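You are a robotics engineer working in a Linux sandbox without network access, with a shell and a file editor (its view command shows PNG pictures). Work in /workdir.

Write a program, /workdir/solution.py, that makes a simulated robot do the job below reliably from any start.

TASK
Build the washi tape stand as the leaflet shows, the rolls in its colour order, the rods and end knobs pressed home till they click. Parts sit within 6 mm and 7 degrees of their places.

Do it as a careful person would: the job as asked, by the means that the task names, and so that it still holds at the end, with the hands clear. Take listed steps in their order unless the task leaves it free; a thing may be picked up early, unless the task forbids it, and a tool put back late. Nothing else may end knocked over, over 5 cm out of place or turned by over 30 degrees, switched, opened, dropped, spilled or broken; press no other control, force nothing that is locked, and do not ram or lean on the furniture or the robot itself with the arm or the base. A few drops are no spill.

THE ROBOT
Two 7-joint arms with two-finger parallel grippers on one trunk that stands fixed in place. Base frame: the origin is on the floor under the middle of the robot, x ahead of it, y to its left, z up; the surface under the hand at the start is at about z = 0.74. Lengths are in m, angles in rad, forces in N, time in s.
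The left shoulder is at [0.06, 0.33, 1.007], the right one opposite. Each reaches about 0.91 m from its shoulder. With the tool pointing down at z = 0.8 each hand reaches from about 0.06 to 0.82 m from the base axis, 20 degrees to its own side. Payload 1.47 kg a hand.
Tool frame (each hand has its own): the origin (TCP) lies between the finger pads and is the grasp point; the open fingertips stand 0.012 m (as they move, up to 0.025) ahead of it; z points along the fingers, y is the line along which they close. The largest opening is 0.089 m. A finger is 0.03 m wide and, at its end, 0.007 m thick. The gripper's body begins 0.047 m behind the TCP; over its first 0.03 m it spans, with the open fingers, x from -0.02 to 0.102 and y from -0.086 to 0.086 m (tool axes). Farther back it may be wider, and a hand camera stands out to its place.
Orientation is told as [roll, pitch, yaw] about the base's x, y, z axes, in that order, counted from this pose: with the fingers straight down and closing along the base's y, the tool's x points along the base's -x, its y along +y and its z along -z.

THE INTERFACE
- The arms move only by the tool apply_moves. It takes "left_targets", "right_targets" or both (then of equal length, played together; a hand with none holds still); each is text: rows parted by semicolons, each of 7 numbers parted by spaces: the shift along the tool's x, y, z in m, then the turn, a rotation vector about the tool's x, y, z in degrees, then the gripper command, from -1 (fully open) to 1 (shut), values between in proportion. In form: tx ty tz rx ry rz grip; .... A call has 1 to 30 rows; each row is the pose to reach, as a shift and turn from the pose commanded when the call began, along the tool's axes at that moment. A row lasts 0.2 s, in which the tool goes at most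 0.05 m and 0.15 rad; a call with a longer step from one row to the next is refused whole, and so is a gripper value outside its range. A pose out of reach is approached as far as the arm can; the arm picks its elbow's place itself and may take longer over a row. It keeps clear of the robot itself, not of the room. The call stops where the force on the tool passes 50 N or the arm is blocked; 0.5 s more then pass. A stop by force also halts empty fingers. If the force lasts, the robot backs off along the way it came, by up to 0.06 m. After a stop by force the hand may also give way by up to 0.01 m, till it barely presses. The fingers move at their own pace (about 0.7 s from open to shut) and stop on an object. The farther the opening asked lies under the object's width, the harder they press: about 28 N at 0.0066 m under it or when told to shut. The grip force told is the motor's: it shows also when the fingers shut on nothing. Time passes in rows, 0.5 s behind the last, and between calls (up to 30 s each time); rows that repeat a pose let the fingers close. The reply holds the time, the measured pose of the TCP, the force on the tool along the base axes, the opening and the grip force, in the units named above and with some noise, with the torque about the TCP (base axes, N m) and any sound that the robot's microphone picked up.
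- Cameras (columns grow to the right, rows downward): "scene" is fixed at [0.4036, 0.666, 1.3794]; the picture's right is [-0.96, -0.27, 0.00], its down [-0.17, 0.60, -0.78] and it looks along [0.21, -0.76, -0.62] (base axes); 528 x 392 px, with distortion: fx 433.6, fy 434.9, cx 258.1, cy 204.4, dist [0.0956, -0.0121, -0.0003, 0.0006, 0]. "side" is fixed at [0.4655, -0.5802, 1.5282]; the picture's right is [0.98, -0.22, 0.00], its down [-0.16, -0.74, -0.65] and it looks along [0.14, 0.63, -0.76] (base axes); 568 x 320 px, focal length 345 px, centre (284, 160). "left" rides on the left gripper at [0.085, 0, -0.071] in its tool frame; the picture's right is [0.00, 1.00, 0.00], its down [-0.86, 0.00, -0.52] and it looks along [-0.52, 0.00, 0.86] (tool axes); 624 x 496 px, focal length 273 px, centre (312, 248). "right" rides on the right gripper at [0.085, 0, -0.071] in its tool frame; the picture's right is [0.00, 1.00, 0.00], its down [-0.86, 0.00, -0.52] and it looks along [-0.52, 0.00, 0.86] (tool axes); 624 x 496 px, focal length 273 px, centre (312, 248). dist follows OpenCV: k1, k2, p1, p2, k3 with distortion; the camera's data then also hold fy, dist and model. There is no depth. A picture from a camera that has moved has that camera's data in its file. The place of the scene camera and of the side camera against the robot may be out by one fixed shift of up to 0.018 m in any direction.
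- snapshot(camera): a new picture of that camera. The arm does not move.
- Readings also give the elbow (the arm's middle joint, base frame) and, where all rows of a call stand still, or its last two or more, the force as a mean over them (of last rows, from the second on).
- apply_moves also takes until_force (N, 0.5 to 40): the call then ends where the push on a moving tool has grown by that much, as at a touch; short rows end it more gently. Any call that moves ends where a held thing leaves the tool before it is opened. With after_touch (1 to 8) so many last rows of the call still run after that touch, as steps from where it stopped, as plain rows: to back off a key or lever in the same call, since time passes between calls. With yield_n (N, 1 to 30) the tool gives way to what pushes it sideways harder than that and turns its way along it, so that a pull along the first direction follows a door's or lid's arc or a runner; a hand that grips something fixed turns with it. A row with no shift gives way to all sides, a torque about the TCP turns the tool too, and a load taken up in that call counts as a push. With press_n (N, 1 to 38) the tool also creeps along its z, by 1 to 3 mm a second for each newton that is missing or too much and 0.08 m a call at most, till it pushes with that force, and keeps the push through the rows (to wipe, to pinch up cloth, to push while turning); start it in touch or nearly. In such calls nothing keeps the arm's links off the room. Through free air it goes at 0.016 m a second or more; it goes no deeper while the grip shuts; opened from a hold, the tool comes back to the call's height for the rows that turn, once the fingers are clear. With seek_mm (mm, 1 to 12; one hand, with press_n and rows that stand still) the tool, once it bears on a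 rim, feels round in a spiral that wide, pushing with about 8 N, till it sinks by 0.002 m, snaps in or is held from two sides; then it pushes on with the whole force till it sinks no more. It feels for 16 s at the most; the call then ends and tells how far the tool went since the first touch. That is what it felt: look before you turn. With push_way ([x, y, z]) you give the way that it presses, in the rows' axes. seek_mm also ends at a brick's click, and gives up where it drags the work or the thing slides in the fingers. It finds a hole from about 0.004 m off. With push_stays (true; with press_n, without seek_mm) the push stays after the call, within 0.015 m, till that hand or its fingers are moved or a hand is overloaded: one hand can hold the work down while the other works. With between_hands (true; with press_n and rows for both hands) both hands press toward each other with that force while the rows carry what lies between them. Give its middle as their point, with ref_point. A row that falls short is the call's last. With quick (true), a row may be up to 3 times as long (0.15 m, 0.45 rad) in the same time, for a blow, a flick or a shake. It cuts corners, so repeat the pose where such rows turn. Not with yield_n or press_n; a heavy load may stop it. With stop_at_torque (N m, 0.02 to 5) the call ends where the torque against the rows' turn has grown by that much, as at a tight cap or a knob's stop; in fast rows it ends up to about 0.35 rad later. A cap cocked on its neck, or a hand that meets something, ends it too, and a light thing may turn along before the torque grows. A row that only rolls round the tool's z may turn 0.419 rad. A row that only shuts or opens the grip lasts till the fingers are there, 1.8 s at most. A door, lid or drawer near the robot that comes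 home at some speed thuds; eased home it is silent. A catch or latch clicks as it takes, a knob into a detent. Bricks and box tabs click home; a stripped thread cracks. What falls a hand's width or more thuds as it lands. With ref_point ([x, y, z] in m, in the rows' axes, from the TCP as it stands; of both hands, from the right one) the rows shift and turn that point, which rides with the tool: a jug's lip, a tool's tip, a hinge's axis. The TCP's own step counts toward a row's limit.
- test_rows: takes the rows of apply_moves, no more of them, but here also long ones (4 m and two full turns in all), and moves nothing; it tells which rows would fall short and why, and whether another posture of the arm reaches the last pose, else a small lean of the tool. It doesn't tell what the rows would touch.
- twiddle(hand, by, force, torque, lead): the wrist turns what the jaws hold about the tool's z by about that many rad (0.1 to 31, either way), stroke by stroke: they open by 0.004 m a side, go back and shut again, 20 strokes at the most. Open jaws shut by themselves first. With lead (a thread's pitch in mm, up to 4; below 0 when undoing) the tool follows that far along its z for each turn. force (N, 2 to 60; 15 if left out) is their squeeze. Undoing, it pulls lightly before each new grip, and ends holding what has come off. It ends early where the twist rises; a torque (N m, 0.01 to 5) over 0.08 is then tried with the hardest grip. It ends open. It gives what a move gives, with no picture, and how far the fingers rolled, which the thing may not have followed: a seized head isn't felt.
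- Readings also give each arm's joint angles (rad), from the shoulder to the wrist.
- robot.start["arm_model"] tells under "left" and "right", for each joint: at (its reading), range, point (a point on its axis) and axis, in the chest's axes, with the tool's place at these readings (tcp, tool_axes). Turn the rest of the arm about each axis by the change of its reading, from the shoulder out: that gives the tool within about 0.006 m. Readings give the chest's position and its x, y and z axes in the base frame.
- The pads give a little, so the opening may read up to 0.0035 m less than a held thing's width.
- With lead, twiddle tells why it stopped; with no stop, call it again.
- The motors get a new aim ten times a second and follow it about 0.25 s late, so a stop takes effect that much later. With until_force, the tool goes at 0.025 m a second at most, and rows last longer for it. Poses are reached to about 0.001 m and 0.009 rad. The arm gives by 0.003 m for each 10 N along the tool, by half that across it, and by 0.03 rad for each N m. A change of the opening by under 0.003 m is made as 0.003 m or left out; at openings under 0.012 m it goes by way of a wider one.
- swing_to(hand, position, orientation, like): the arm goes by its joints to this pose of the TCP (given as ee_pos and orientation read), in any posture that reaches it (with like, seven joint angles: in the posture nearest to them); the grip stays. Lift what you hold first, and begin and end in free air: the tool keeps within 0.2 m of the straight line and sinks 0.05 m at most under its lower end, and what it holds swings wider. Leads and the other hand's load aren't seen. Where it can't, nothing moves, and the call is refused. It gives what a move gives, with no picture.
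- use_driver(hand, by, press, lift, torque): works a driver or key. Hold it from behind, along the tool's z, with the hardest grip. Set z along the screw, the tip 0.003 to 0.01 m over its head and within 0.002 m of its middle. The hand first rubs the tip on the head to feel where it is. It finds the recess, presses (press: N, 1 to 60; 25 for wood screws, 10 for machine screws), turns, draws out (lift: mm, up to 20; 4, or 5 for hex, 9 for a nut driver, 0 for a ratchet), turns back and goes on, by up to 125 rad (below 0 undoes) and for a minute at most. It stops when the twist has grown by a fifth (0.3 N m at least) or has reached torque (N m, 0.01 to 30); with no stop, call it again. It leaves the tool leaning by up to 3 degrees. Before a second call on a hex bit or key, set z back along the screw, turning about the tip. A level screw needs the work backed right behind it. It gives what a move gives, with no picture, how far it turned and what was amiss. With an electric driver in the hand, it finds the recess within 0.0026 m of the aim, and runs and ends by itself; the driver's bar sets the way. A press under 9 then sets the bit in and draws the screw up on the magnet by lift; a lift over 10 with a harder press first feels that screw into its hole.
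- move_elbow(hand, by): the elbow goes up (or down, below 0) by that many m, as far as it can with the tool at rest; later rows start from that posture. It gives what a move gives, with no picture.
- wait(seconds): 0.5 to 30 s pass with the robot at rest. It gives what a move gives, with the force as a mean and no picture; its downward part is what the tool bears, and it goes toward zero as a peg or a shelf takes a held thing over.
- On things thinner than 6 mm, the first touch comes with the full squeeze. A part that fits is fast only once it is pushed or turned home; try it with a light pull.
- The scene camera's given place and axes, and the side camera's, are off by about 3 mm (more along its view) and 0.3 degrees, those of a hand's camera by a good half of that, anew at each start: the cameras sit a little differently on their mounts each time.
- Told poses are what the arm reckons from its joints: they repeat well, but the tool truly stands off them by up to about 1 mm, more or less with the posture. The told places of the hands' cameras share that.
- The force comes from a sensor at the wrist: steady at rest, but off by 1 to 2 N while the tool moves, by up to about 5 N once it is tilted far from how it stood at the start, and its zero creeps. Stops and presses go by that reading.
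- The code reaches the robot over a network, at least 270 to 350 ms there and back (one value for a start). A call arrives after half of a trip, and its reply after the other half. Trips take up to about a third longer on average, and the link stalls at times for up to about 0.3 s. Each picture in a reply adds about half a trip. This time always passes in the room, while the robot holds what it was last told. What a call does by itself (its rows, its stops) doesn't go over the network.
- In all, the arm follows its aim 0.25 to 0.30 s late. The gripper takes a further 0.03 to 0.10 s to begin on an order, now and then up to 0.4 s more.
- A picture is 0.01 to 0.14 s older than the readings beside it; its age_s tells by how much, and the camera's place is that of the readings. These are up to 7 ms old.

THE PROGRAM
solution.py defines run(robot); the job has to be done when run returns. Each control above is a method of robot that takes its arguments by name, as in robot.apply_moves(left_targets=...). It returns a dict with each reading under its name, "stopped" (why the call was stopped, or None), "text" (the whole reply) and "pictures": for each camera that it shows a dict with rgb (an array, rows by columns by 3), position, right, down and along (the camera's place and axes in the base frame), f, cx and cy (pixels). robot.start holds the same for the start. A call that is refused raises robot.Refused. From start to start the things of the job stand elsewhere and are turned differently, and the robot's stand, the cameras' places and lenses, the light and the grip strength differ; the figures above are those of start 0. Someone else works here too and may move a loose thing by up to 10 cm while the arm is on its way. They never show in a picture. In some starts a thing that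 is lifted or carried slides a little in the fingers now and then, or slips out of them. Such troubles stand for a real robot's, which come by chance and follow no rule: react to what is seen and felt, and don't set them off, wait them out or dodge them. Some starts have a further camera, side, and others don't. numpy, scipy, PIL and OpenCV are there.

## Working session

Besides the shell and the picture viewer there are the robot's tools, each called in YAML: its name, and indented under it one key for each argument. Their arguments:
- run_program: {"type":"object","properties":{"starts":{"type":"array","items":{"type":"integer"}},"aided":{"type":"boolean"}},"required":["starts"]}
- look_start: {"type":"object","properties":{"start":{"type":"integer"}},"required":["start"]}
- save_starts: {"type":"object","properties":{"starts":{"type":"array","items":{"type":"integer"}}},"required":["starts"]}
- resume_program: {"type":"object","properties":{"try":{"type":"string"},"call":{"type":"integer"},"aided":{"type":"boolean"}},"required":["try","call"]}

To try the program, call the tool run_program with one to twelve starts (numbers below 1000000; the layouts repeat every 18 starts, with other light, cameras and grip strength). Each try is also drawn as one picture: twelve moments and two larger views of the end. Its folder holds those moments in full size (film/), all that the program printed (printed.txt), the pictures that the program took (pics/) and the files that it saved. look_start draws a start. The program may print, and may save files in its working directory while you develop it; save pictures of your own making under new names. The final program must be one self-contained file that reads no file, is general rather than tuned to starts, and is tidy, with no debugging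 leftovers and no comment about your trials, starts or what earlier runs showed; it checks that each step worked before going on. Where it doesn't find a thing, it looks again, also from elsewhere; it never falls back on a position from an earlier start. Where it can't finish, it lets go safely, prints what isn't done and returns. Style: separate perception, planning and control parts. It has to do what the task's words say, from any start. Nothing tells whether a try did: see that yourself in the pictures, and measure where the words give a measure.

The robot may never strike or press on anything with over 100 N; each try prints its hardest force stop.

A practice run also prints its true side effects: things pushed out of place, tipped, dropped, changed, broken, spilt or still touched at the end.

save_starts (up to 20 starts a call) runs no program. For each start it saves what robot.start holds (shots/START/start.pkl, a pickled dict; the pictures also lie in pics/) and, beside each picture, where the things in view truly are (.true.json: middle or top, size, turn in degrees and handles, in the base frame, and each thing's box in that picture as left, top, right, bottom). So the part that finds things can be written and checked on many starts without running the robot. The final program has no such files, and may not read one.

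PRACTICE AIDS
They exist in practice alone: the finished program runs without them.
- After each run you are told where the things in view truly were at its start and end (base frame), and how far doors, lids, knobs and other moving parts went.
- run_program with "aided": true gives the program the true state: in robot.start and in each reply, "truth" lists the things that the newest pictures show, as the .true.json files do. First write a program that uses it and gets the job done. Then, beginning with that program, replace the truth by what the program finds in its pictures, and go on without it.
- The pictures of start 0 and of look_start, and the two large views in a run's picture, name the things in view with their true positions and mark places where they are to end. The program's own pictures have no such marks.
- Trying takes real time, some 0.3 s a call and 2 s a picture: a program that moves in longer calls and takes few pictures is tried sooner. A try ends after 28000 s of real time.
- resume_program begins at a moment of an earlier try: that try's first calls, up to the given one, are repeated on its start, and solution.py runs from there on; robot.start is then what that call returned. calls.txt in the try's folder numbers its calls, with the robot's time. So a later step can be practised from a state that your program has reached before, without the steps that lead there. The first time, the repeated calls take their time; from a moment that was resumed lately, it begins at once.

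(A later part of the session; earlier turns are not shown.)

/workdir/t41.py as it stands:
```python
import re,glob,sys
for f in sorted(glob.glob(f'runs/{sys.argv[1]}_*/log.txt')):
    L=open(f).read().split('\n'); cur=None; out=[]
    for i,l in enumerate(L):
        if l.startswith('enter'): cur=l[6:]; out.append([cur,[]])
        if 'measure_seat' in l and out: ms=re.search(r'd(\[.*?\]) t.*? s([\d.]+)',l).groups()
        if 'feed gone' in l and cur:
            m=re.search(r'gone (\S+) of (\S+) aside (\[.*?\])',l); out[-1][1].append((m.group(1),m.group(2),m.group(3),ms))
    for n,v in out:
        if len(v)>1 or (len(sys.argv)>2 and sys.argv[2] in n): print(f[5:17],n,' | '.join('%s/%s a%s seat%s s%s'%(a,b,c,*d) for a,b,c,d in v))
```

```bash
cd /workdir && sed -n 301,560p src/h_plan.py
```

```text
            strain = np.maximum(strain, 0.08 / np.maximum(agility, 0.01) + 2 * np.maximum(0.5 - room, 0) + 1 - clear / FAR)
        effort = np.where(good, effort + strain, np.inf).reshape(-1, tries)
        return first.reshape(-1, tries, 7)[np.arange(len(effort)), effort.argmin(1)], effort.min(1)

    def route(self, hand, start, goal, space, points):
        """Postures to swing through, the goal last, so that all keeps clear; or None."""
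        arm = self.arms[hand]

        def measure(postures):
            tools = arm.forward(postures)[0]
            return tools[:, :3, 3], np.minimum(space.tool_clearance(tools, points), self.link_clearance(hand, postures, space))

        ends, at_ends = measure(np.array([start, goal]))

        def is_clear(postures):
            places, clear = measure(postures)
            wanted = np.minimum((at_ends - 2 * MM + 0.1 * norm(places[:, None] - ends)).min(1), 28 * MM)
            return (clear >= wanted) & (self.is_allowed(hand, postures, 0.2) | (np.abs(postures - start).max(1) < 0.1))

        def is_open(a, b):
            return is_clear(np.linspace(a, b, int(np.abs(a - b) @ (35, 35, 25, 25, 15, 15, 7)) + 3)).all()

        if is_open(start, goal):
            return self.swings(hand, start, goal)
        for spread in (0.15, 0.4, 0.7):
            vias = self.detours(hand, start, goal, spread)
            nodes = np.vstack([start, goal, vias[is_clear(vias)]])
            lengths, checked = norm((nodes[:, None] - nodes) * (2, 2, 1.5, 1.5, 1, 1, 0.5)) + 0.4, set()
            for _ in range(120):
                previous, path = dijkstra(lengths, indices=0, return_predecessors=True)[1], [1]
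                if previous[1] < 0:
                    break
                while path[0] != 0:
                    path.insert(0, previous[path[0]])
                for a, b in zip(path, path[1:]):
                    if (a, b) not in checked and not is_open(nodes[a], nodes[b]):
                        lengths[a, b] = lengths[b, a] = 0
                        break
                    checked.add((a, b))
                else:
                    return [q for a, b in zip(path, path[1:]) for q in self.swings(hand, nodes[a], nodes[b])]
        return None

    def detours(self, hand, start, goal, spread, count=50):
        """Postures above and beside the direct way."""
        arm = self.arms[hand]
        shares = np.concatenate([np.repeat([0, 1], 6), self.random.random(count)])[:, None]
        seeds = start + shares * (goal - start)
        seeds[12:] += spread * self.random.normal(size=(count, 7))
        targets = arm.forward(seeds)[0]
        targets[:, :3, 3] += self.random.uniform((-0.06, -0.04, 0.02), (0.02, 0.04, 0.1 + 0.2 * spread), (len(seeds), 3))
        postures, reached = arm.solve(targets, seeds, margin=0.2)
        return postures[reached & is_natural(postures) & (arm.agility(postures) > 0.03)]

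    def swings(self, hand, a, b):
        """The way from posture a to b in pieces along which the tool stays near a straight line."""
        places = self.arms[hand].forward(np.linspace(a, b, 15))[0][:, :3, 3]
        bulge = norm(places - np.linspace(places[0], places[-1], 15)).max()
        sag = min(places[0, 2], places[-1, 2]) - places[:, 2].min()
        if bulge < 0.1 and sag < 0.025 and np.abs(a - b)[:6].max() < 1.5 and abs(a[6] - b[6]) < 2.6:
            return [b]
        return self.swings(hand, a, (a + b) / 2) + self.swings(hand, (a + b) / 2, b)


# ======================================================================================
# Planning: manoeuvres
# ======================================================================================

STANDOFF, RELEASE, HOLD_OPENING = 0.07, 0.012, 0.07
SUPPORTS = ("board", "table", "holder")
# How much wider than a part the fingers come in, and how near they may come to other things.
ROOMY, NARROW, BRUSHING = (14 * MM, 2 * MM), (6 * MM, 2 * MM), (5 * MM, -2 * MM)


def backed(tool, distance):
    return shifted(tool, -distance * tool[:3, 2])


def pick_path(tool):
    return [backed(tool, back) for back in (STANDOFF, 0.045, 0.025, 0.01, 0)] + [shifted(tool, up * EZ) for up in (0.02, 0.06)]


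def seat_path(seat, goal, load):
    """From the pose that shows both the part and its seat, to the seat, and away again."""
    tool, out = goal @ inverse(load), goal[:3, 2]
    clear = shifted(tool, (seat.depth + 18 * MM) * out)
    lookout = shifted(clear, {"base": 0.012, "upright": 0.018}.get(seat.host, 0.036) * EZ)
    return [lookout, clear, shifted(tool, seat.depth * out), tool, backed(tool, 0.02), backed(tool, STANDOFF)]


def push_path(thing, turn):
    """From the pose that shows the part's outer end, to that end."""
    out = thing.pose[:3, 2]
    end = pose(apply(thing.pose, thing.shape.corners[:, 2].max() * EZ), axes_from(out, -EZ))
    tool = end @ spin(turn) @ FINGERTIPS.tool
    return [shifted(tool, 0.03 * out + 0.025 * EZ), shifted(tool, 0.02 * out), tool]


def hold_pose(upright, level, tilt):
    """The left hand's grip across the upright from behind, at the height of a hole, with the camera below."""
    axes = axes_from((0, -np.cos(tilt), -np.sin(tilt)), -EZ)
    return upright @ pose((level - 2 * MM) * EZ - 11 * MM * axes[:, 2], axes)


class Manoeuvres:
    """Chooses how a hand is to look, pick, lay down, hold or seat. `states` gives each arm's present state."""

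    def __init__(self, planner, states):
        self.planner, self.scene, self.states = planner, planner.scene, states

    def after(self, steps):
        """The manoeuvres of the scene as it will be once the steps are done."""
        planner = copy(self.planner)
        planner.scene = self.scene.copy()
        for seat in steps:
            planner.scene.mount(seat)
        return Manoeuvres(planner, self.states)

    def choose(self, hand, options, openings, partner=None, load=None, ignore=(), harmless=(), least=2.0 * MM):
        space = self.planner.space(hand, partner or self.states(other(hand)), ignore, harmless)
        points = np.vstack([tool_points(opening, load) for opening in openings])
        return self.planner.choose(hand, options, space, points, self.states(hand).posture, least)

    def rest(self, hand):
        """Out of the other hand's way, high on its own side."""
        side, state = (1 if hand == "left" else -1), self.states(hand)
        options = [Option(y / 4, [pose((x, side * y, 1.08), axes_from(-EZ, heading(angle)))])
                   for x in (0.3, 0.36) for y in (0.56, 0.62) for angle in np.arange(8) * np.pi / 4]
        return self.choose(hand, options, [state.opening], load=state.load, least=25 * MM)

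    def look(self, hand, point, bearing=0.0, distance=0.3):
        """The camera on a point, from above and looking about along the bearing."""
        mount, options = self.scene.cameras[hand].mount, []
        for slant, veer, roll, extra in product((22, 8, 36), (0, -30, 30, -60, 60), (0, 180, 90, -90), (0, 0.06)):
            along = np.sin(slant * DEG) * heading(bearing + veer * DEG) - np.cos(slant * DEG) * EZ
            axes = axes_from(along, heading(bearing + (veer + roll + 90) * DEG))
            camera = pose(point - (distance + extra) * along, axes)
            options.append(Option(abs(slant - 22) / 30 + abs(veer) / 60 + 8 * extra, [camera @ inverse(mount)]))
        return self.choose(hand, options, [WIDEST], least=25 * MM)

    def inspect(self, seat):
        """The right hand's camera on a part in its seat, from before the stand and a little above."""
        mount, stand, options = self.scene.cameras["right"].mount, self.scene["base"].pose[:3, :3], []
        for dip, veer, distance in product((30, 45), (15, -15, 30, -30), (0.18, 0.22)):
            along = stand @ (np.cos(dip * DEG) * heading((90 + veer) * DEG) - np.sin(dip * DEG) * EZ)
            camera = pose(self.scene[seat.part].centre - distance * along, axes_from(along, np.cross(EZ, along)))
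            options.append(Option(dip / 30 + abs(veer) / 30 + 10 * distance, [camera @ inverse(mount)]))
        return self.choose("right", options, [self.states("right").opening], least=10 * MM)

    def pick(self, hand, thing, grasps, partner=None, fits=(ROOMY, NARROW)):
        """A way to take the thing; its note is (the thing's pose as grasped, the grasp, the opening to come in with)."""
        over_base = BASE.solids[0].distance(apply(inverse(self.scene["base"].pose), thing.centre) * (1, 1, 0)) < 5 * MM
        supports = (*SUPPORTS, "base") if over_base else SUPPORTS
        for spare, least in fits:
            plans = []
            for width in sorted({grasp.width for grasp in grasps}):
                options = [Option(cost + grasp.cost, pick_path(T @ grasp.tool), (T, grasp, width + spare))
                           for T, cost in equal_poses(thing) for grasp in grasps if grasp.width == width]
                plans.append(self.choose(hand, options, (width + spare, width), partner, None, [thing.name], supports, least))
            if any(plans):
                return min(filter(None, plans), key=lambda plan: plan.cost)
        return None

    def clearance(self, hand, poses, opening, name):
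        """How near the open hand comes to anything but the named part."""
        return self.planner.space(hand, self.states(other(hand)), [name]).tool_clearance(poses, tool_points(opening)).min()

    def hold(self, level):
        """The left hand on the upright; the note is the hand's tilt."""
        upright = self.scene["upright"].pose
        options = [Option(abs(tilt - 45) / 30, [backed(hold_pose(upright, level, tilt * DEG), back) for back in (STANDOFF, 0.03, 0)],
                          tilt * DEG) for tilt in (45, 35, 55, 65)]
        return self.choose("left", options, (HOLD_OPENING, UPRIGHT_WIDTH * MM), self.parked("right"), ignore=["upright"],
                           harmless=self.scene.mounted)

    def holding(self, level):
        """The state that the left arm will have while it holds the upright, or None."""
        plan = self.hold(level)
        return plan and ArmState(self.planner.arms["left"].solve(plan.poses[-1], plan.posture)[0][0], UPRIGHT_WIDTH * MM)

    def parked(self, hand):
        """A state in which the arm is in nobody's way."""
        return ArmState(np.array([1.2 if hand == "left" else -1.2, -0.3, 0, 1.5, 0, 1.2, 0]), WIDEST)

    def seat(self, seat, load, width, partner):
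        """A way to set the held part into its seat; the note is its turn about its own axis."""
        place = self.scene[seat.host].pose @ seat.place
        turns = (0,) if seat.host == "base" else (0, -12, 12, -24, 24, -36, 36)
        options = [Option(abs(turn) / 40, seat_path(seat, place @ spin(turn * DEG), load), turn * DEG) for turn in turns]
        return self.choose("right", options, (width, width + RELEASE), partner, ignore=(seat.part, *rolls_before(seat.part)),
                           harmless=(*self.scene.mounted, "hand"))

    def seatable(self, seat, partner):
        """The grasps in which the part can be seated, with the cost of that added to their own."""
        plans = [(grasp, self.seat(seat, inverse(grasp.tool), grasp.width, partner)) for grasp in GRASPS[KINDS[seat.part].shape]]
        return [replace(grasp, cost=grasp.cost + plan.cost) for grasp, plan in plans if plan is not None]

    def push(self, name):
        """A way to bring the shut fingertips to the outer end of a part on the stand; the note is their turn about it."""
        options = [Option(abs(turn) / 40, push_path(self.scene[name], turn * DEG), turn * DEG) for turn in (0, -15, 15, -30, 30)]
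        return self.choose("right", options, [0.0], ignore=[name], harmless=(*self.scene.mounted, "hand"))

    def free_spots(self, name):
        """Places on the board with room all round, away from the stand's rods, those nearest the right arm first."""
        board, stand = self.scene["board"], inverse(self.scene["base"].pose)
        spots = apply(board.pose, grid(np.arange(-0.11, 0.111, 0.02), np.arange(-0.28, 0.281, 0.02), [0]))
        room = np.min([solid.distance(apply(inverse(thing.pose), spots + 10 * MM * EZ))
                       for thing in self.scene.apart_from(name) for solid in thing.shape.solids], 0)
        narrow, wide = np.sort(np.ptp(apply(KINDS[name].stance.rest, KINDS[name].shape.corners)[:, :2], axis=0)) / 2
        room, local = np.minimum(room, wide + 0.05) - narrow, apply(stand, spots)
        costs = 0.02 / np.maximum(room, 1e-4) + 2 * norm(spots - (0.4, -0.15, BOARD_Z)) + 1.0 * (np.abs(local[:, 0]) < 0.09)
        chosen = []
        for index in np.argsort(costs):
            if room[index] > 8 * MM and all(norm(spots[index] - spot) > 0.035 for spot, _ in chosen):
                chosen.append((spots[index], costs[index]))
        return chosen[:16]

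    def lay_down(self, hand, load, width, wanted):
        """A way to lay the held part down: as it is laid out if the hand is then above it, else on edge or on its back."""
        flat = load.at(KINDS[load.name].stance.rest)
        above = (flat.pose @ inverse(load.pose))[2, 2] < -0.3
        rests = [flat.pose] if above else [ON_EDGE.get(load.shape, flat.pose), turned_round(flat).pose]
        return next(filter(None, (self.lay(hand, load, width, rest, wanted) for rest in rests)), None)

    def lay(self, hand, load, width, rest, wanted):
        """A way to let the held part rest on a free spot, if possible one where it is as wanted; the note is its pose there."""
        hand_points = np.vstack([tool_points(width), tool_points(width + RELEASE)])
        height = max(1 * MM, 1.2 * MM - apply(rest @ inverse(load.pose), hand_points)[:, 2].min())
        options, first = [], None
        for (spot, cost), angle in product(self.free_spots(load.name), np.arange(12) * 30 * DEG):
            T = pose(spot + height * EZ) @ spin(angle) @ rest
            options.append(Option(cost, pick_path(T @ inverse(load.pose))[::-1], T))
        for _ in range(14):
            plan = self.choose(hand, options, (width, width + RELEASE), None, load, [load.name], SUPPORTS)
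            first = first or plan
            if plan is None or wanted(load.at(plan.note)):
                return plan or first
            laid = load.at(plan.note)
            options = [option for option in options if angle_between(option.note[:3, 2], laid.pose[:3, 2]) > 40 * DEG
                       or norm(load.at(option.note).centre - laid.centre) > 0.06]
        return first
```

```bash
cd /workdir && cat src/i_control.py
```

```text
# ======================================================================================
# Control: the hands
# ======================================================================================

class Setback(Exception):
    """Something did not work out; the step may be tried again."""


class Dropped(Setback):
    def __init__(self, name, place):
        super().__init__(f"the {name} slipped out of the fingers")
        self.name, self.place = name, place


class Misfit(Setback):
    """The part sits in the fingers so that it cannot be set in; it has to be taken anew."""


class Refusal(Setback):
    """The robot would not do a move."""


class Hands:
    """The two arms as the readings tell them, what they hold, and their plain moves."""

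    def __init__(self, robot):
        self.robot, self.reading, self.clicks = robot, robot.start, 0
        self.grips = dict.fromkeys(HANDS, -1.0)
        self.loads, self.widths = dict.fromkeys(HANDS), dict.fromkeys(HANDS)
        self.aims = {hand: self.tool(hand) for hand in HANDS}

    def tool(self, hand):
        axes = Rotation.from_euler("xyz", self.reading[hand + "_orientation"]).as_matrix() @ TOOL_DOWN
        return pose(self.reading[hand + "_ee_pos"], axes)

    def place(self, hand):
        return np.array(self.reading[hand + "_ee_pos"])

    def opening(self, hand):
        return self.reading[hand + "_opening"]

    def force(self, hand):
        return np.array(self.reading[hand + "_ft_force"])

    def state(self, hand):
        return ArmState(np.array(self.reading[hand + "_joint angles"]), self.opening(hand), self.loads[hand])

    def call(self, control, aims, **arguments):
        """Works one of the robot's controls, which leaves hands with new aims; tells whether it ran to its end."""
        try:
            self.reading = getattr(self.robot, control)(**arguments)
        except self.robot.Refused as refusal:
            raise Refusal(f"{control} was refused: {refusal}") from None
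        self.aims.update({hand: self.tool(hand) for hand in HANDS} if self.reading["stopped"] else aims)
        self.clicks += "snap" in str(self.reading.get("heard"))
        for hand, load in self.loads.items():
            if load is not None and self.opening(hand) < self.widths[hand] - 6 * MM:
                self.loads[hand] = None
                raise Dropped(load.name, apply(self.tool(hand), load.centre))
        return not self.reading["stopped"]

    def play(self, paths, **options):
        """Plays a row for each pose in the paths of the hands named."""
        def row(hand, T):
            step = inverse(self.aims[hand]) @ T
            return " ".join(f"{value:.5f}" for value in (*step[:3, 3], *rotvec(step[:3, :3]) / DEG, self.grips[hand]))

        rows = {hand + "_targets": "; ".join(row(hand, T) for T in path) for hand, path in paths.items()}
        return self.call("apply_moves", {hand: path[-1] for hand, path in paths.items()}, **rows, **options)

    def nudge(self, shifts):
        """Shifts the aims of hands."""
        return self.play({hand: [shifted(self.aims[hand], shift)] for hand, shift in shifts.items()})

    def relax(self, hands, way):
        """Takes back the strain with which the hands press along the way."""
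        strains = {hand: ((self.aims[hand][:3, 3] - self.place(hand)) @ way) * way for hand in hands}
        count = int(max(map(norm, strains.values())) / (3.5 * MM)) + 1
        self.play({hand: [shifted(self.aims[hand], -k / count * strains[hand]) for k in range(1, count + 1)] for hand in hands})

    def move(self, hand, targets, step=0.02, touch=None):
        """Goes in straight lines through the targets, or till it meets `touch` newtons; tells whether it got there."""
        path, guard = [self.aims[hand]], {"until_force": touch} if touch else {}
        for target in targets:
            distance, angle = gap(path[-1], target)
            count = int(max(distance / step, angle / 0.1)) + 1
            path += [blend(path[-1], target, k / count) for k in range(1, count + 1)]
        return all(self.play({hand: path[first:first + 30]}, **guard) for first in range(1, len(path), 30))

    def reach(self, hand, *targets, touch=None):
        """Goes through free air; it is a setback if the hand does not get there."""
        if not self.move(hand, targets, touch=touch) or gap(self.tool(hand), targets[-1])[0] > 6 * MM:
            raise Setback(f"the {hand} hand was held up on its way")

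    def swing(self, hand, tool, posture):
        with warnings.catch_warnings():
            warnings.simplefilter("ignore")
            orientation = Rotation.from_matrix(tool[:3, :3] @ TOOL_DOWN).as_euler("xyz")
        if not self.call("swing_to", {hand: tool}, hand=hand, position=tool[:3, 3].tolist(),
                         orientation=orientation.tolist(), like=posture.tolist()):
            raise Setback(f"the {hand} arm was stopped: {self.reading['stopped']}")

    def open_to(self, hand, opening):
        """Sets the fingers, and lets go of what they hold."""
        self.loads[hand], self.grips[hand] = None, float(np.clip(1 - 2 * opening / WIDEST, -1, 1))
        self.play({hand: [self.aims[hand]]})

    def shut_on(self, hand, width):
        """Tells whether the fingers came to rest on something of that width."""
        self.open_to(hand, 0.0)
        self.widths[hand] = width
        return abs(self.opening(hand) - width) < 4 * MM

    def shot(self, hand):
        self.call("wait", {}, seconds=0.5)
        screens = [Thing("hand", hand_shape(self.opening(each), whole=each != hand), self.tool(each)) for each in HANDS]
        screens += [load.at(self.tool(each) @ load.pose) for each, load in self.loads.items() if load is not None]
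        return Shot(hand, self.robot.snapshot(camera=hand)["pictures"][hand], self.tool(hand), screens)


# ======================================================================================
# Control: skills
# ======================================================================================

RUN_UP = 4 * MM
# The hand dips under a firm push, so parts that snap are aimed this much high.
DIP = 1 * MM
SLIDE_LIMITS, SNAP_LIMITS, PULL_LIMITS = (7.0, 12.0), (11.0, 33.0), (5.0, 5.0)
SEARCH = [np.zeros(3), np.zeros(3), *circle(1.5 * MM, count=4)]


def give(force, way):
    """The shift with which a hand yields to the part of a force that lies across its way."""
    aside = force - (force @ way) * way
    return unit(aside) * np.clip(norm(aside) - 0.7, 0, 4) * 0.35 * MM


class Skills:
    """Looking, taking, laying down, holding the upright, and setting parts in. Each checks its own outcome."""

    def __init__(self, hands, scene, planner):
        self.hands, self.scene, self.planner = hands, scene, planner
        self.manoeuvres = Manoeuvres(planner, hands.state)
        self.held_level = None

    def look(self, hand):
        return self.scene.view(self.hands.shot(hand))

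    def travel(self, hand, plan):
        """Swings the arm to where the plan begins, by another way if the robot will not go the first."""
        if plan is None:
            raise Setback(f"the {hand} hand has no room")
        if hand == "left":
            self.let_go()
        for _ in range(4):
            state, space = self.hands.state(hand), self.planner.space(hand, self.hands.state(other(hand)))
            way = self.planner.route(hand, state.posture, plan.posture, space, tool_points(state.opening, state.load))
            if way is None:
                break
            if all(self.swing(hand, posture) for posture in way):
                return
        raise Setback(f"the {hand} arm has no clear way")

    def swing(self, hand, posture):
        """Tells whether the arm took the posture."""
        try:
            self.hands.swing(hand, self.planner.arms[hand].forward(posture)[0][0], posture)
            if np.abs(self.hands.state(hand).posture - posture).max() < 0.4:
                return True
        except Refusal:
            pass
        self.planner.refused[hand].append(posture)
        return False

    def rest(self, hand):
        if hand == "left":
            self.let_go()
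        if abs(self.hands.place(hand)[1]) < 0.55 or self.hands.place(hand)[2] < 1.05:
            self.travel(hand, self.manoeuvres.rest(hand))

    def look_at(self, hand, point, bearing=0.0):
        """A view of the point from above, or None if the arm has no room for it."""
        plan = self.manoeuvres.look(hand, point, bearing)
        if plan is None:
            return None
        self.travel(hand, plan)
        if self.hands.loads[hand] is None and self.hands.grips[hand] > -1:
            self.hands.open_to(hand, WIDEST)
        return self.look(hand)

    def release(self, hand):
        """Opens the fingers a little and draws them back."""
        self.hands.open_to(hand, self.hands.opening(hand) + RELEASE)
        self.hands.move(hand, [backed(self.hands.aims[hand], STANDOFF)], step=0.012)

    def take(self, hand, name, plan):
        """Picks a part up as planned, after a last look. Tells False if that look calls for another plan."""
        planned, grasp, opening = plan.note
        if hand == "left":
            self.let_go()
        self.hands.open_to(hand, opening)
        self.travel(hand, plan)
        view = self.look(hand)
        if not self.scene.find(name, [view]):
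            self.scene.lose(name, self.scene.lost.get(name))
            return False
        self.scene.review([view], near=self.scene[name].centre, spare=[name])
        tool = most_like(self.scene[name], planned) @ grasp.tool
        path = pick_path(tool)
        distance, angle = gap(path[0], plan.poses[0])
        clear, as_planned = (self.manoeuvres.clearance(hand, poses, opening, name) for poses in (path, plan.poses))
        if distance > 0.015 or angle > 12 * DEG or clear < np.clip(as_planned - 1 * MM, -3 * MM, -1 * MM):
            return False
        if not self.hands.move(hand, [path[1], tool], step=5 * MM, touch=6):
            if gap(self.hands.tool(hand), tool)[0] > 3.5 * MM:
                self.hands.move(hand, [path[0]])
                raise Setback("the fingers met something on their way down")
            self.hands.nudge({hand: 1.2 * MM * EZ})
        if not self.hands.shut_on(hand, grasp.width):
            self.hands.open_to(hand, opening)
            self.hands.move(hand, [path[0]])
            raise Setback("the fingers did not close on it")
        self.hands.loads[hand] = self.scene.things.pop(name).at(inverse(grasp.tool))
        self.hands.move(hand, path[-2:], step=0.012)
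        return True

    def see_load(self, hand, view):
        """Finds how the part sits in the fingers; tells whether it shows there."""
        load = measure_load(self.hands.loads[hand], self.hands.tool(hand), view)
        if load is not None:
            self.hands.loads[hand] = load
        return load is not None

    def lay_down(self, hand, wanted=lambda thing: True):
        """Lays the held part on a free spot of the board."""
        self.see_load(hand, self.look(hand))
        load = self.hands.loads[hand]
        plan = self.manoeuvres.lay_down(hand, load, self.hands.widths[hand], wanted)
        self.travel(hand, plan)
        self.lower(hand, shifted(plan.poses[2], -1.5 * MM * EZ))
        self.scene.put(load.at(plan.note))

    def lower(self, hand, tool):
        """Goes down to the pose, or till the held part touches, and lets go."""
        self.hands.move(hand, [tool], step=4 * MM, touch=4)
        self.release(hand)

    def hold(self, level):
        """Steadies the upright with the left hand at the given height."""
        if self.held_level == level:
            return
        self.let_go()
        self.hands.open_to("left", HOLD_OPENING)
        plan = self.manoeuvres.hold(level)
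        self.travel("left", plan)
        if not self.scene.measure_stand(self.look("left")):
            raise Setback("the stand is not where it was")
        tool = hold_pose(self.scene["upright"].pose, level, plan.note)
        self.held_level = level
        if not (self.hands.move("left", [backed(tool, 0.05), tool], touch=6) and self.hands.shut_on("left", UPRIGHT_WIDTH * MM)):
            self.let_go()
            raise Setback("the left hand did not get hold of the upright")

    def let_go(self):
        if self.held_level is not None:
            self.held_level = None
            self.hands.open_to("left", HOLD_OPENING)
            self.hands.move("left", [backed(self.hands.aims["left"], STANDOFF)], step=0.012)

    def line_up(self, seat):
        """Brings the held part before its seat, with both in sight; gives the pose that the part is to reach."""
        for _ in range(3):
            view = self.look("right")
            if not self.see_load("right", view):
                raise Misfit("it does not show in the fingers")
            if is_end_on(self.hands.loads["right"], self.scene.cameras["right"]):
                raise Misfit("it has turned too far in the fingers")
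            goal = self.scene.measure_seat(seat, view)
            if goal is None:
                raise Setback("the seat does not show")
            load = self.hands.loads["right"]
            if seat.host != "base":
                goal = most_like(load.at(goal), self.hands.tool("right") @ load.pose)
            lookout = seat_path(seat, goal, load.pose)[0]
            distance, angle = gap(self.hands.tool("right"), lookout)
            if distance < 8 * MM and angle < 7 * DEG:
                return goal
            if distance > 0.02 or angle > 10 * DEG:
                self.travel("right", self.manoeuvres.seat(seat, load.pose, self.hands.widths["right"], self.hands.state("left")))
            else:
                self.hands.reach("right", lookout)
        raise Setback("the part does not line up with its seat")

    def feed(self, way, travel, step, limits, enough=0.0):
        """Feeds the right hand along the way while the left keeps the stand in its place; both give way sideways.

        It ends after the travel, at a click, or where the push passes a limit: the first of the two,
        or the second once it has gone far enough. Gives how far it went.
        """
        hands, clicks = self.hands, self.hands.clicks
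        working = ("right",) if self.held_level is None else HANDS
        start, zero = ({hand: read(hand) for hand in HANDS} for read in (hands.place, hands.force))
        for _ in range(30):
            moved = {hand: (hands.place(hand) - start[hand]) @ way for hand in HANDS}
            forces = {hand: hands.force(hand) - zero[hand] for hand in working}
            gone, push = moved["right"] - moved["left"], -forces["right"] @ way
            if hands.clicks > clicks or gone > travel - 0.7 * MM or push > limits[int(gone > enough)]:
                break
            steps = {"right": min(step if push < 3 else 2.5 * MM, travel - gone + 0.5 * MM), "left": -np.clip(moved["left"], 0, 3 * MM)}
            if not hands.nudge({hand: steps[hand] * way + give(forces[hand], way) for hand in working}):
                break
        if push > 2:
            hands.relax(working, way)
        return gone

    def enter(self, seat):
        """Feels the held part into its seat, and presses it home if it is one that snaps.

        A part that sticks fast half way is left there, as pulling it out would drag the stand along.
        """
        for offset in SEARCH:
            goal = shifted(self.line_up(seat) @ pose(offset), seat.snaps * DIP * EZ)
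            lookout, clear, mouth = seat_path(seat, goal, self.hands.loads["right"].pose)[:3]
            way, clicks, steady = -goal[:3, 2], self.hands.clicks, self.hands.aims["left"]
            self.hands.reach("right", clear, shifted(mouth, -RUN_UP * way))
            beyond, step, limits = (5 * MM, 4 * MM, SNAP_LIMITS) if seat.snaps else (1 * MM, 6 * MM, SLIDE_LIMITS)
            gone = self.feed(way, RUN_UP + seat.depth + beyond, step, limits, RUN_UP + seat.hold)
            if gone > RUN_UP + seat.hold or self.hands.clicks > clicks:
                return
            if self.feed(-way, gone, 6 * MM, PULL_LIMITS) < gone - RUN_UP:
                return
            self.hands.move("right", [clear, lookout], step=0.01)
            self.hands.move("left", [steady])
        raise Misfit("it does not go in")

    def check(self, seat):
        """Whether the part shows in its seat, from where the right hand is or else from before the seat."""
        if self.scene.shows_mounted(seat, self.look("right")):
            return True
        self.travel("right", self.manoeuvres.inspect(seat))
        return self.scene.shows_mounted(seat, self.look("right"))

    def push_home(self, seat):
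        """Presses a part that sticks in its seat with the shut fingertips."""
        self.hands.open_to("right", 0.0)
        plan = self.manoeuvres.push(seat.part)
        self.travel("right", plan)
        goal = self.scene.measure_seat(seat, self.look("right"))
        if goal is None:
            raise Setback("the seat does not show")
        lookout, clear, end = push_path(self.scene[seat.part].at(goal), plan.note)
        self.hands.reach("right", clear, shifted(end, (seat.depth + RUN_UP) * goal[:3, 2]))
        self.feed(-goal[:3, 2], RUN_UP + seat.depth + 5 * MM, 4 * MM, SNAP_LIMITS)
        self.hands.move("right", [clear, lookout], step=0.01)
```

```bash
cd /workdir && cat src/j_job.py; cat devtail.py
```

```text
# ======================================================================================
# The job
# ======================================================================================

ATTEMPTS = 10
OVERVIEW_HEIGHT = 1.13


class GiveUp(Exception):
    """The job cannot be finished."""


class Job:
    def __init__(self, robot):
        self.hands = Hands(robot)
        cameras = {hand: Camera(robot.start["pictures"][hand], self.hands.tool(hand)) for hand in HANDS}
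        self.scene = Scene(cameras)
        self.skills = Skills(self.hands, self.scene, Planner(robot.start, self.scene))
        self.manoeuvres = self.skills.manoeuvres
        self.steps, self.clicks_before = seats(), 0

    def overview(self):
        """Looks down from high above, from further places if need be, till the fixtures are found; gives the views."""
        shots = []
        for places in (((0.32, 0.2, -0.15), (0.55, 0.2, -0.15)), ((0.43, 0.4, -0.35),), ((0.65, 0.3, -0.1),)):
            for x, *ys in places:
                for hand, y in zip(HANDS, ys):
                    self.hands.move(hand, [pose((x, y, OVERVIEW_HEIGHT), TOOL_DOWN)], step=0.035)
                shots += [self.hands.shot(hand) for hand in HANDS]
            for hand, camera in self.scene.cameras.items():
                camera.calibrate([shot for shot in shots if shot.hand == hand])
            if self.scene.take_in_fixtures(shots):
                return [self.scene.view(shot) for shot in shots]
        raise GiveUp("the board, the base, the holder and the leaflet were not all found")

    def sweep(self, bearing=0.0):
        """Closer views of the whole board, each hand taking its own side."""
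        views = []
        for hand, sides in (("left", (0.08, 0.27)), ("right", (-0.31, -0.1))):
            self.skills.rest(other(hand))
            views += [self.skills.look_at(hand, self.scene["board"].centre + side * EY, bearing) for side in sides]
        return [view for view in views if view is not None]

    def survey(self):
        views = self.overview() + self.sweep()
        for name in (*FIXTURES, *LOOSE_PARTS):
            self.scene.find(name, views)

    def search(self, name):
        """Looks for a part: round the place where it was lost, then all over the board from one side after another."""
        views = []
        if name in self.scene.lost:
            place = np.append(self.scene.lost[name][:2], BOARD_Z)
            hand = "left" if place[1] > 0.15 else "right"
            self.skills.rest(other(hand))
            views = [self.skills.look_at(hand, place, bearing) for bearing in (-35 * DEG, 35 * DEG)]
        for bearing in (0, 70 * DEG, -70 * DEG, None):
            views = [view for view in views if view is not None]
            if views and self.scene.find(name, views, TRUSTED + 0.1 * (bearing is not None)):
                return self.scene.review(views, spare=[name])
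            if bearing is not None:
                views += self.sweep(bearing)
                self.scene.review(views, spare=[name])
        raise GiveUp(f"the {name} was not found")

    def partner(self, level):
        """The left arm as it will be while a part is set in."""
        if level is None or level == self.skills.held_level:
            return self.hands.state("left") if level else self.manoeuvres.parked("left")
        return self.manoeuvres.holding(level) or self.manoeuvres.parked("left")

    def fetch(self, seat, level):
        """Gets the part into the right hand, in a grasp in which it can be seated."""
        name = seat.part
        grasps = self.manoeuvres.seatable(seat, self.partner(level))
        if not grasps:
            raise Setback("its seat is out of reach")
        for _ in range(6):
            if name not in self.scene.things:
                self.search(name)
            if self.scene[name].centre[1] > self.scene["base"].centre[1] + 0.1:
                self.skills.rest("left")
            plan = self.manoeuvres.pick("right", self.scene[name], grasps)
            if plan is None or plan.cost > 6:
                alone = self.manoeuvres.pick("right", self.scene[name], grasps, self.manoeuvres.parked("left"))
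                if alone is not None and (plan is None or alone.cost < plan.cost - 1.5):
                    self.skills.rest("left")
                    plan = self.manoeuvres.pick("right", self.scene[name], grasps)
            if plan is None and not self.relay(name, grasps) and not self.clear_round(name):
                raise Setback("there is no room for the fingers round it")
            if plan is not None and self.skills.take("right", name, plan):
                return
        raise Setback("it could not be taken")

    def relay(self, name, grasps, later=None):
        """Moves a part, in any grasp and with either hand, to where the right hand can take it in one of the grasps.

        `later` are the manoeuvres of the scene as it will be by then, if that is not as it is now.
        Tells False if there is no room for the fingers round the part.
        """
        thing, parked, later = self.scene[name], self.manoeuvres.parked, later or self.manoeuvres
        anyhow, righting = GRASPS[thing.shape] + SPARE_GRASPS[thing.shape], RIGHTING_GRASPS.get(thing.shape, [])
        for ways, fit in product((anyhow, righting), (ROOMY, NARROW, BRUSHING)):
            plans = {hand: self.manoeuvres.pick(hand, thing, ways, parked(other(hand)), [fit]) for hand in HANDS}
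            if any(plans.values()):
                break
        else:
            return False
        hand = min(filter(plans.get, HANDS), key=lambda hand: plans[hand].cost)
        onward = anyhow if ways is righting and thing.shape is KNOB else grasps
        self.skills.let_go()
        self.skills.rest(other(hand))
        if self.skills.take(hand, name, plans[hand]):
            self.skills.lay_down(hand, lambda laid: later.pick("right", laid, onward, parked("left"), [ROOMY]) is not None)
            self.skills.rest("left")
        return True

    def clear_round(self, name):
        """Moves away a loose part that lies close by; tells whether there was one that could be."""
        distances = {each: norm(self.scene[each].centre - self.scene[name].centre) - self.scene[each].shape.radius
                     for each in LOOSE_PARTS if each in self.scene.things and each not in (name, *self.scene.mounted)}
        near = [each for each in sorted(distances, key=distances.get) if distances[each] < 0.06]
        return any(self.relay(each, GRASPS[self.scene[each].shape]) for each in near)

    def make_room(self):
        """Moves away the parts that lie so near the slot that they could not be taken once the upright is in it."""
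        slot = apply(self.scene["base"].pose, SLOT_PLACE * MM * EY)
        for index, seat in enumerate(self.steps):
            for _ in range(3):
                if index == 0 or seat.part not in self.scene.things or norm(self.scene[seat.part].centre - slot) > 0.14:
                    break
                later = self.manoeuvres.after(self.steps[:index])
                grasps = later.seatable(seat, later.parked("left"))
                easy = later.pick("right", self.scene[seat.part], grasps, later.parked("left"), [ROOMY]) is not None
                if easy or not self.relay(seat.part, grasps, later):
                    break

    def steadying_level(self, seat):
        """The height at which the left hand is to hold the upright in this step, if at all."""
        return seat.level or (None if seat.host == "base" else self.skills.held_level or HOLE_HEIGHT["short rod"] * MM)

    def set_in(self, seat):
        """Takes the part, sets it into its seat and lets go of it."""
        if self.hands.loads["right"] is None:
            if seat.host == "base":
                self.make_room()
            self.fetch(seat, self.steadying_level(seat))
        level = self.steadying_level(seat)
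        plan = self.manoeuvres.seat(seat, self.hands.loads["right"].pose, self.hands.widths["right"], self.partner(level))
        if plan is None:
            raise Misfit("it cannot be set in as it is held")
        self.skills.travel("right", plan)
        if level is not None:
            self.skills.hold(level)
        self.clicks_before = self.hands.clicks
        with suppress(Dropped):
            self.skills.enter(seat)
        self.scene.mount(seat)
        self.skills.release("right")

    def mount(self, seat):
        """One step of the leaflet, with its check: a click where one is due, else a look."""
        if seat.part not in self.scene.mounted:
            self.set_in(seat)
        if seat.snaps and self.hands.clicks > self.clicks_before:
            return
        if not self.skills.check(seat):
            self.scene.lose(seat.part)
            raise Setback("it is not on the stand")
        if seat.snaps:
            self.skills.hold(seat.level)
            self.skills.push_home(seat)
            if self.hands.clicks == self.clicks_before:
                raise Setback("it did not click")

    def regroup(self, seat, setback, count):
        """Gets ready for another attempt: with more room, with free hands and, now and then, with a fresh look at all."""
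        afresh = count % 3 == 0
        if count > 1 and self.hands.loads["left"] is None:
            self.skills.rest("left")
        for hand, load in self.hands.loads.items():
            if load is not None and (afresh or isinstance(setback, Misfit) or (hand, load.name) != ("right", seat.part)):
                self.skills.lay_down(hand)
        if afresh:
            views = self.sweep()
            self.scene.find_stand(views)
            self.scene.review(views)

    def carry_out(self, seat):
        last = None
        for count in range(ATTEMPTS):
            try:
                if last is not None:
                    self.regroup(seat, last, count)
                return self.mount(seat)
            except Setback as setback:
                print(f"{seat.part}: {setback}")
                last = setback
                if isinstance(setback, Dropped):
                    self.scene.lose(setback.name, setback.place)
        raise GiveUp(f"the {seat.part} could not be put in its place")

    def build(self):
        self.survey()
        while self.steps:
            self.carry_out(self.steps[0])
            self.steps.pop(0)
            self.skills.planner.forget_refusals()

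    def put_away(self, hand):
        """Lays down what the hand holds: on a free spot, or else right where it is."""
        with suppress(Exception):
            self.skills.lay_down(hand)
        if self.hands.loads[hand] is not None:
            self.skills.lower(hand, shifted(self.hands.aims[hand], (TABLE_Z - self.hands.place(hand)[2]) * EZ))

    def leave(self):
        """Lets go of the stand, lays down what is still held and takes both hands away."""
        with suppress(Exception):
            self.skills.let_go()
        for hand in HANDS:
            with suppress(Exception):
                if self.hands.loads[hand] is not None:
                    self.put_away(hand)
            with suppress(Exception):
                if "board" in self.scene.things:
                    self.skills.rest(hand)


def run(robot):
    job = Job(robot)
    try:
        job.build()
        print("The stand is built.")
    except Exception as reason:
        print(f"Stopped: {reason}. Not done: {', '.join(seat.part for seat in job.steps)}.")
    job.leave()




# ---- DEV ----
import pickle as _pk, time as _tm, traceback as _tb, base64 as _b64, zlib as _zl
np.set_printoptions(precision=4, suppress=True, linewidth=200)
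_LOG = []; _SHOTS = []; _JOB = [None]; _N = [0]; _STATES = {}
def _log(*a): _LOG.append(' '.join(str(x) for x in a))
def _f(v, k=1000, n=1): return '[' + ' '.join(('%.' + str(n) + 'f') % (x * k) for x in np.ravel(v)) + ']'
def _dump(job):
    h = job.hands
    return dict(things={n: t.pose for n, t in job.scene.things.items()}, mounted=dict(job.scene.mounted), lost=dict(job.scene.lost), cams={k: (c.mount, c.cast) for k, c in job.scene.cameras.items()},
                grips=dict(h.grips), widths=dict(h.widths), loads={k: l and (l.name, l.pose) for k, l in h.loads.items()}, held=job.skills.held_level, left=len(job.steps),
                aims=dict(h.aims), reading={k: v for k, v in h.reading.items() if k not in ('pictures', 'text', 'truth')})
_call = Hands.call
def _wcall(self, control, aims, **kw):
    before = self.reading
    if before["time"] > CAP: raise RuntimeError("dev time cap")
    try:
        return _call(self, control, aims, **kw)
    except Setback as e:
        if control == 'swing_to' and 'refused' in str(e):
            h = kw['hand']; st = inverse(self.aims[h]) @ aims[h]
            try: why = self.robot.test_rows(**{h + '_targets': ' '.join('%.5f' % v for v in (*st[:3, 3], *rotvec(st[:3, :3]) / DEG, self.grips[h]))})['text']
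            except Exception as e2: why = repr(e2)
            _log('   REFUSED', h, 'from', _f(self.state(h).posture, 1, 3), 'to', _f(kw['like'], 1, 3), _f(kw['position']), 'other', _f(self.state(other(h)).posture, 1, 3), why[:300])
        raise
    finally:
        r = self.reading
        if r is not before:
            _N[0] += 1
            hs = [kw['hand']] if 'hand' in kw else [h for h in HANDS if h + '_targets' in kw]
            if hs or r.get('heard'):
                _log('   %d %.0fs' % (_N[0], r['time']), control[:5], *['%s%s e%s o%.1f F%s' % (h[0].upper(), _f(r[h + '_ee_pos']), _f(self.place(h) - self.aims[h][:3, 3]), r[h + '_opening'] * 1000, _f(r[h + '_ft_force'], 1)) for h in hs],
                     ('q' + _f(r[hs[0] + '_joint angles'], 1, 2) + ' dq%.2f' % np.abs(np.array(r[hs[0] + '_joint angles']) - kw['like']).max()) if control == 'swing_to' else '', (r['stopped'] or '').replace('the force on the tool changed by as much as was asked', 'TOUCH')[:110].split(';')[0], r.get('heard') or '')
Hands.call = _wcall
_shot = Hands.shot; _TR = {}
def _wshot(self, hand):
    _TR.clear(); s = _shot(self, hand); _N[0] += 1
    _SHOTS.append(dict(hand=hand, call=_N[0], tool=s.tool, state=_dump(_JOB[0]), truth=_TR.get('t'), pic={**s.picture, 'rgb': cv2.imencode('.png', np.asarray(s.picture['rgb']))[1].tobytes()}))
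    _log('   shot', len(_SHOTS) - 1, hand); return s
Hands.shot = _wshot
def _wrap(cls, name, show=lambda a, r: '', enter=True):
    fn = getattr(cls, name)
    def w(self, *a, **k):
        tag = [x.part if isinstance(x, Seat) else x for x in a if isinstance(x, (str, Seat, float))]
        if enter: _log(name, *tag)
        t = _tm.process_time(); r = fn(self, *a, **k); s = show((self, *a), r)
        if s: _log('  ->', name, *tag, s, 'cpu%.1f' % (_tm.process_time() - t))
        return r
    setattr(cls, name, w)
for _n in ('fetch', 'relay', 'search', 'sweep', 'leave', 'make_room', 'clear_round', 'regroup'): _wrap(Job, _n)
for _n in ('lay_down', 'hold', 'enter', 'release', 'push_home'): _wrap(Skills, _n)
_wrap(Skills, 'take', lambda a, r: '%s cost %.1f open %.0f' % (r, a[3].cost, a[3].note[2] * 1000))
_feed = Skills.feed
def _wfeed(self, way, travel, *a):
    p = self.hands.aims['right'][:3, 3].copy(); n = _N[0]; r = _feed(self, way, travel, *a); d = self.hands.aims['right'][:3, 3] - p
    _log('  -> feed gone %.1f of %.1f' % (r * 1000, travel * 1000), 'aside', _f(d - (d @ way) * way), 'calls', _N[0] - n); return r
Skills.feed = _wfeed
_wrap(Scene, 'shows_mounted', lambda a, r: str(r), False)
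_wrap(Planner, 'route', lambda a, r: 'none' if r is None else (len(r) > 2) * ('%d pieces' % len(r)), False)
_fit = fit_pose; _FITS = []
def fit_pose(thing, views, slack, *a, **k):
    r = _fit(thing, views, slack, *a, **k); _FITS.append((thing, r)); del _FITS[:-40]; return r
def _fits(n):
    return ' | '.join('%s d%s t%s s%.2f n%d' % (t.name, _f(apply(r.pose, t.shape.centre) - t.centre), _f(rotvec(r.pose[:3, :3] @ t.pose[:3, :3].T), 1 / DEG), r.support, r.count) for t, r in _FITS[-n:])
_wrap(Scene, 'measure_stand', lambda a, r: _fits(1), False)
_wrap(Scene, 'measure_seat', lambda a, r: _fits(1), False)
_ml = measure_load
def measure_load(load, tool, view):
    _FITS.clear(); r = _ml(load, tool, view)
    _log('  -> load', load.name, 'tries', len(_FITS), 'best %.2f' % max(f.support for _, f in _FITS), None if r is None else 'd%s t%s' % (_f(r.centre - load.centre), _f(rotvec(r.pose[:3, :3] @ load.pose[:3, :3].T), 1 / DEG))); return r
_find = Scene.find; _loc = best_guess; _M = [0]
def best_guess(*a, **k):
    r = _loc(*a, **k); _M.append(r[1]); return r
def _wfind(self, name, views, *a):
    old = self.things.get(name); _M.clear(); r = _find(self, name, views, *a)
    if not a or r: _log('  -> find', name, r, _f(_M, 1, 2), (_f(self[name].centre) + ('' if old is None else ' moved' + _f(self[name].centre - old.centre))) if r else '')
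    return r
Scene.find = _wfind
_mount = Job.mount
def _wmount(self, seat):
    _log('== MOUNT', seat.part, 'after call', _N[0]); _STATES[_N[0]] = _dump(self)
    try: return _mount(self, seat)
    except Exception as e: _log('!! ', repr(e)); raise
Job.mount = _wmount
_build = Job.build
def _wbuild(self):
    try: return _build(self)
    except Exception as e:
        if not isinstance(e, (GiveUp, Setback)): _log(_tb.format_exc()); print(_tb.format_exc()[-500:])
        raise
Job.build = _wbuild
_init = Job.__init__
def _winit(self, robot):
    if RESUME:
        st = _pk.loads(_zl.decompress(_b64.b64decode(RESUME)))
        robot.start.setdefault('arm_model', st['start']['arm_model']); robot.start['pictures'] = st['start']['pictures']
        start = robot.start
        class R:
            Refused = robot.Refused
            def __getattr__(s, n): return getattr(robot, n)
        r = R(); r.start = {**start, **st['start']}; _init(self, r); self.hands.reading = robot.wait(seconds=0.5); _N[0] = st['call'] + 1
        for n, T in st['things'].items(): self.scene.put(Thing(n, KINDS[n].shape, T))
        self.scene.mounted = st['mounted']; self.scene.lost = st.get('lost', {})
        for k, c in self.scene.cameras.items(): c.mount, c.cast = st['cams'][k]
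        self.hands.grips, self.hands.widths, self.hands.aims = st['grips'], st['widths'], st['aims']
        self.hands.loads = {k: l and Thing(l[0], KINDS[l[0]].shape, l[1]) for k, l in st['loads'].items()}
        self.skills.held_level = st['held']; self.steps = self.steps[-st['left']:][:STEPS]; self.survey = lambda: None
        _STATES['start'] = st['start']
    else:
        _init(self, robot); self.steps = self.steps[:STEPS]
        _STATES['start'] = {**{k: v for k, v in robot.start.items() if k not in ('truth', 'text')}, 'pictures': {h: {k: v for k, v in robot.start['pictures'][h].items() if k != 'rgb'} for h in HANDS}}
    _JOB[0] = self
    class _R:
        Refused = robot.Refused
        def __getattr__(s, n): return getattr(robot, n)
        def snapshot(s, **k):
            r = robot.snapshot(**k); _TR['t'] = r.get('truth'); return r
    self.hands.robot = _R()
Job.__init__ = _winit
_run = run
def run(robot):
    try: _run(robot)
    except Exception: _log(_tb.format_exc()); print(_tb.format_exc()[-600:])
    finally:
        open('log.txt', 'w').write('\n'.join(_LOG) + '\n'); _pk.dump(dict(shots=_SHOTS, states=_STATES), open('log.pkl', 'wb'))
        print('calls', _N[0], 'shots', len(_SHOTS), 'time', _JOB[0].hands.reading['time'], 'cpu %.0f' % _tm.process_time())
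```

```bash
cd /workdir && python3 t41.py 029 | tail -30; for s in 125 130; do echo == $s; grep -n "MOUNT purple\|!!\|REFUSED\|route" runs/029_start$s/log.txt | cut -c1-420; done
```

```text
029_start125 upright 5.9/29.0 a[0.0 0.0 0.0] seat[-2.0 0.2 2.9] s0.97 | 5.5/5.9 a[-0.0 -0.0 -0.0] seat[-2.0 0.2 2.9] s0.97 | 28.3/29.0 a[-1.6 -2.3 -0.0] seat[-2.0 0.2 3.0] s0.96
029_start126 second knob 17.5/17.0 a[-2.4 0.0 1.5] seat[-2.2 -1.4 2.2] s0.81 | 10.1/17.0 a[-0.8 -0.0 0.8] seat[-2.5 1.4 3.5] s0.79
029_start129 upright 6.9/29.0 a[0.0 0.0 0.0] seat[-1.9 0.7 1.9] s0.76 | 6.9/6.9 a[-0.0 -0.0 0.0] seat[-1.9 0.7 1.9] s0.76 | 7.0/29.0 a[0.0 0.0 -0.0] seat[-1.7 0.7 1.7] s0.77 | 7.8/7.0 a[-0.0 0.0 0.0] seat[-1.7 0.7 1.7] s0.77 | 3.8/29.0 a[-0.5 -0.5 0.0] seat[-2.0 0.7 1.9] s0.77 | 3.2/3.8 a[0.0 0.0 0.0] seat[-2.0 0.7 1.9] s0.77 | 28.0/29.0 a[-2.3 -2.8 0.0] seat[-1.6 0.9 1.4] s0.74
029_start129 first knob 16.3/17.0 a[-1.9 0.0 0.8] seat[-2.5 -1.2 2.8] s0.83 | 11.9/17.0 a[-2.4 0.0 1.9] seat[0.8 0.1 -0.0] s0.36
029_start133 first knob 17.0/17.0 a[-0.8 0.0 0.1] seat[-1.8 -3.2 2.1] s0.89 | 11.0/17.0 a[-1.3 -0.0 1.2] seat[0.9 0.7 2.0] s0.43
029_start134 upright 6.2/29.0 a[0.0 -0.0 0.0] seat[-2.0 0.1 2.7] s0.97 | 6.6/6.2 a[-0.0 0.0 -0.0] seat[-2.0 0.1 2.7] s0.97 | 28.3/29.0 a[-2.0 -1.3 -0.0] seat[-2.0 0.1 2.9] s0.98
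029_start134 long rod 3.6/21.0 a[-0.1 -0.0 0.3] seat[-2.0 -0.5 1.0] s0.75 | 4.4/3.6 a[-0.0 0.0 0.0] seat[-2.0 -0.5 1.0] s0.75 | 14.6/21.0 a[-1.0 -0.0 0.6] seat[-1.9 0.8 1.2] s0.74
029_start135 upright 7.4/29.0 a[0.0 -0.0 0.0] seat[1.1 -0.5 -0.9] s0.29 | 7.8/7.4 a[-0.0 0.0 -0.0] seat[1.1 -0.5 -0.9] s0.29 | 6.8/29.0 a[-0.0 -0.0 0.0] seat[0.9 -0.4 -0.6] s0.29 | 7.5/6.8 a[0.0 -0.0 -0.0] seat[0.9 -0.4 -0.6] s0.29 | 6.6/29.0 a[-0.0 0.0 -0.0] seat[1.1 -0.8 -1.0] s0.28 | 6.1/6.6 a[0.0 0.0 0.0] seat[1.1 -0.8 -1.0] s0.28 | 4.5/29.0 a[-0.0 0.0 0.0] seat[0.9 -0.4 -0.8] s0.28 | 5.2/4.5 a[-0.0 0.0 0.0] seat[0.9 -0.4 -0.8] s0.28 | 28.3/29.0 a[0.5 -0.0 0.0] seat[0.7 0.3 -0.3] s0.27
== 125
14:  -> route left 4 pieces cpu0.0
187:  -> route left 3 pieces cpu0.2
324:  -> route right 3 pieces cpu1.9
390:  -> route right 3 pieces cpu0.2
400:  -> route right 3 pieces cpu0.3
456:== MOUNT purple after call 343
472:   REFUSED right from [0.599 0.684 -0.134 1.084 0.473 0.424 -0.396] to [0.494 0.605 -0.062 1.687 1.128 0.823 1.221] [599.2 50.1 857.9] other [-0.700 -0.496 -0.045 2.185 -0.024 1.452 1.620] every row is in reach
473:  -> route right none cpu5.9
474:!!  Setback('the right arm has no clear way')
476:== MOUNT purple after call 355
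477:   REFUSED right from [0.599 0.684 -0.134 1.084 0.473 0.424 -0.396] to [0.822 0.664 -0.492 1.670 1.349 1.002 1.160] [599.2 50.1 857.9] other [-0.700 -0.496 -0.045 2.185 -0.024 1.452 1.620] every row is in reach
478:  -> route right none cpu5.3
479:!!  Setback('the right arm has no clear way')
481:== MOUNT purple after call 355
482:   REFUSED right from [0.599 0.684 -0.134 1.084 0.473 0.424 -0.396] to [0.165 0.628 0.352 1.712 0.878 0.671 1.328] [599.2 50.1 857.9] other [-0.700 -0.496 -0.045 2.185 -0.024 1.452 1.620] every row is in reach
483:  -> route right none cpu5.0
484:!!  Setback('the right arm has no clear way')
510:== MOUNT purple after call 379
521:  -> route right 3 pieces cpu0.3
594:  -> route right 3 pieces cpu0.3
629:  -> route right 3 pieces cpu0.2
666:  -> route right 3 pieces cpu6.5
713:  -> route right 3 pieces cpu6.3
== 130
46:  -> route right 3 pieces cpu0.2
57:  -> route right 3 pieces cpu0.2
170:   REFUSED right from [1.016 0.859 0.073 1.215 -0.623 1.059 -1.452] to [0.402 0.690 0.061 1.262 0.108 1.075 0.108] [660.4 -14.1 910.3] other [-0.686 -0.497 -0.059 2.183 -0.030 1.454 1.621] every row is in reach
171:   REFUSED right from [1.016 0.859 0.073 1.215 -0.623 1.059 -1.452] to [0.503 0.498 -0.127 0.944 0.103 1.025 0.834] [721.6 -23.9 1216.8] other [-0.686 -0.497 -0.059 2.183 -0.030 1.454 1.621] right hand would fall short: row 1 (row 1: joint 7 at its end (1 is at the shoulder); short by 0.227 m and 1.292 rad; another posture of the arm reaches the last pose)
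241:  -> route right 3 pieces cpu2.5
251:  -> route right 3 pieces cpu3.4
284:  -> route right 3 pieces cpu0.2
381:== MOUNT purple after call 266
397:   REFUSED right from [0.571 0.489 -0.033 1.093 -0.319 0.815 0.684] to [0.216 0.819 0.001 1.325 0.932 1.035 1.268] [698.5 -46.9 857.9] other [-0.866 -0.494 0.077 2.180 0.037 1.456 1.552] every row is in reach
398:  -> route right none cpu4.1
399:!!  Setback('the right arm has no clear way')
401:== MOUNT purple after call 278
471:  -> route right 3 pieces cpu0.4
539:  -> route right 3 pieces cpu1.2
586:  -> route right 3 pieces cpu4.2
596:  -> route right 3 pieces cpu5.9
```

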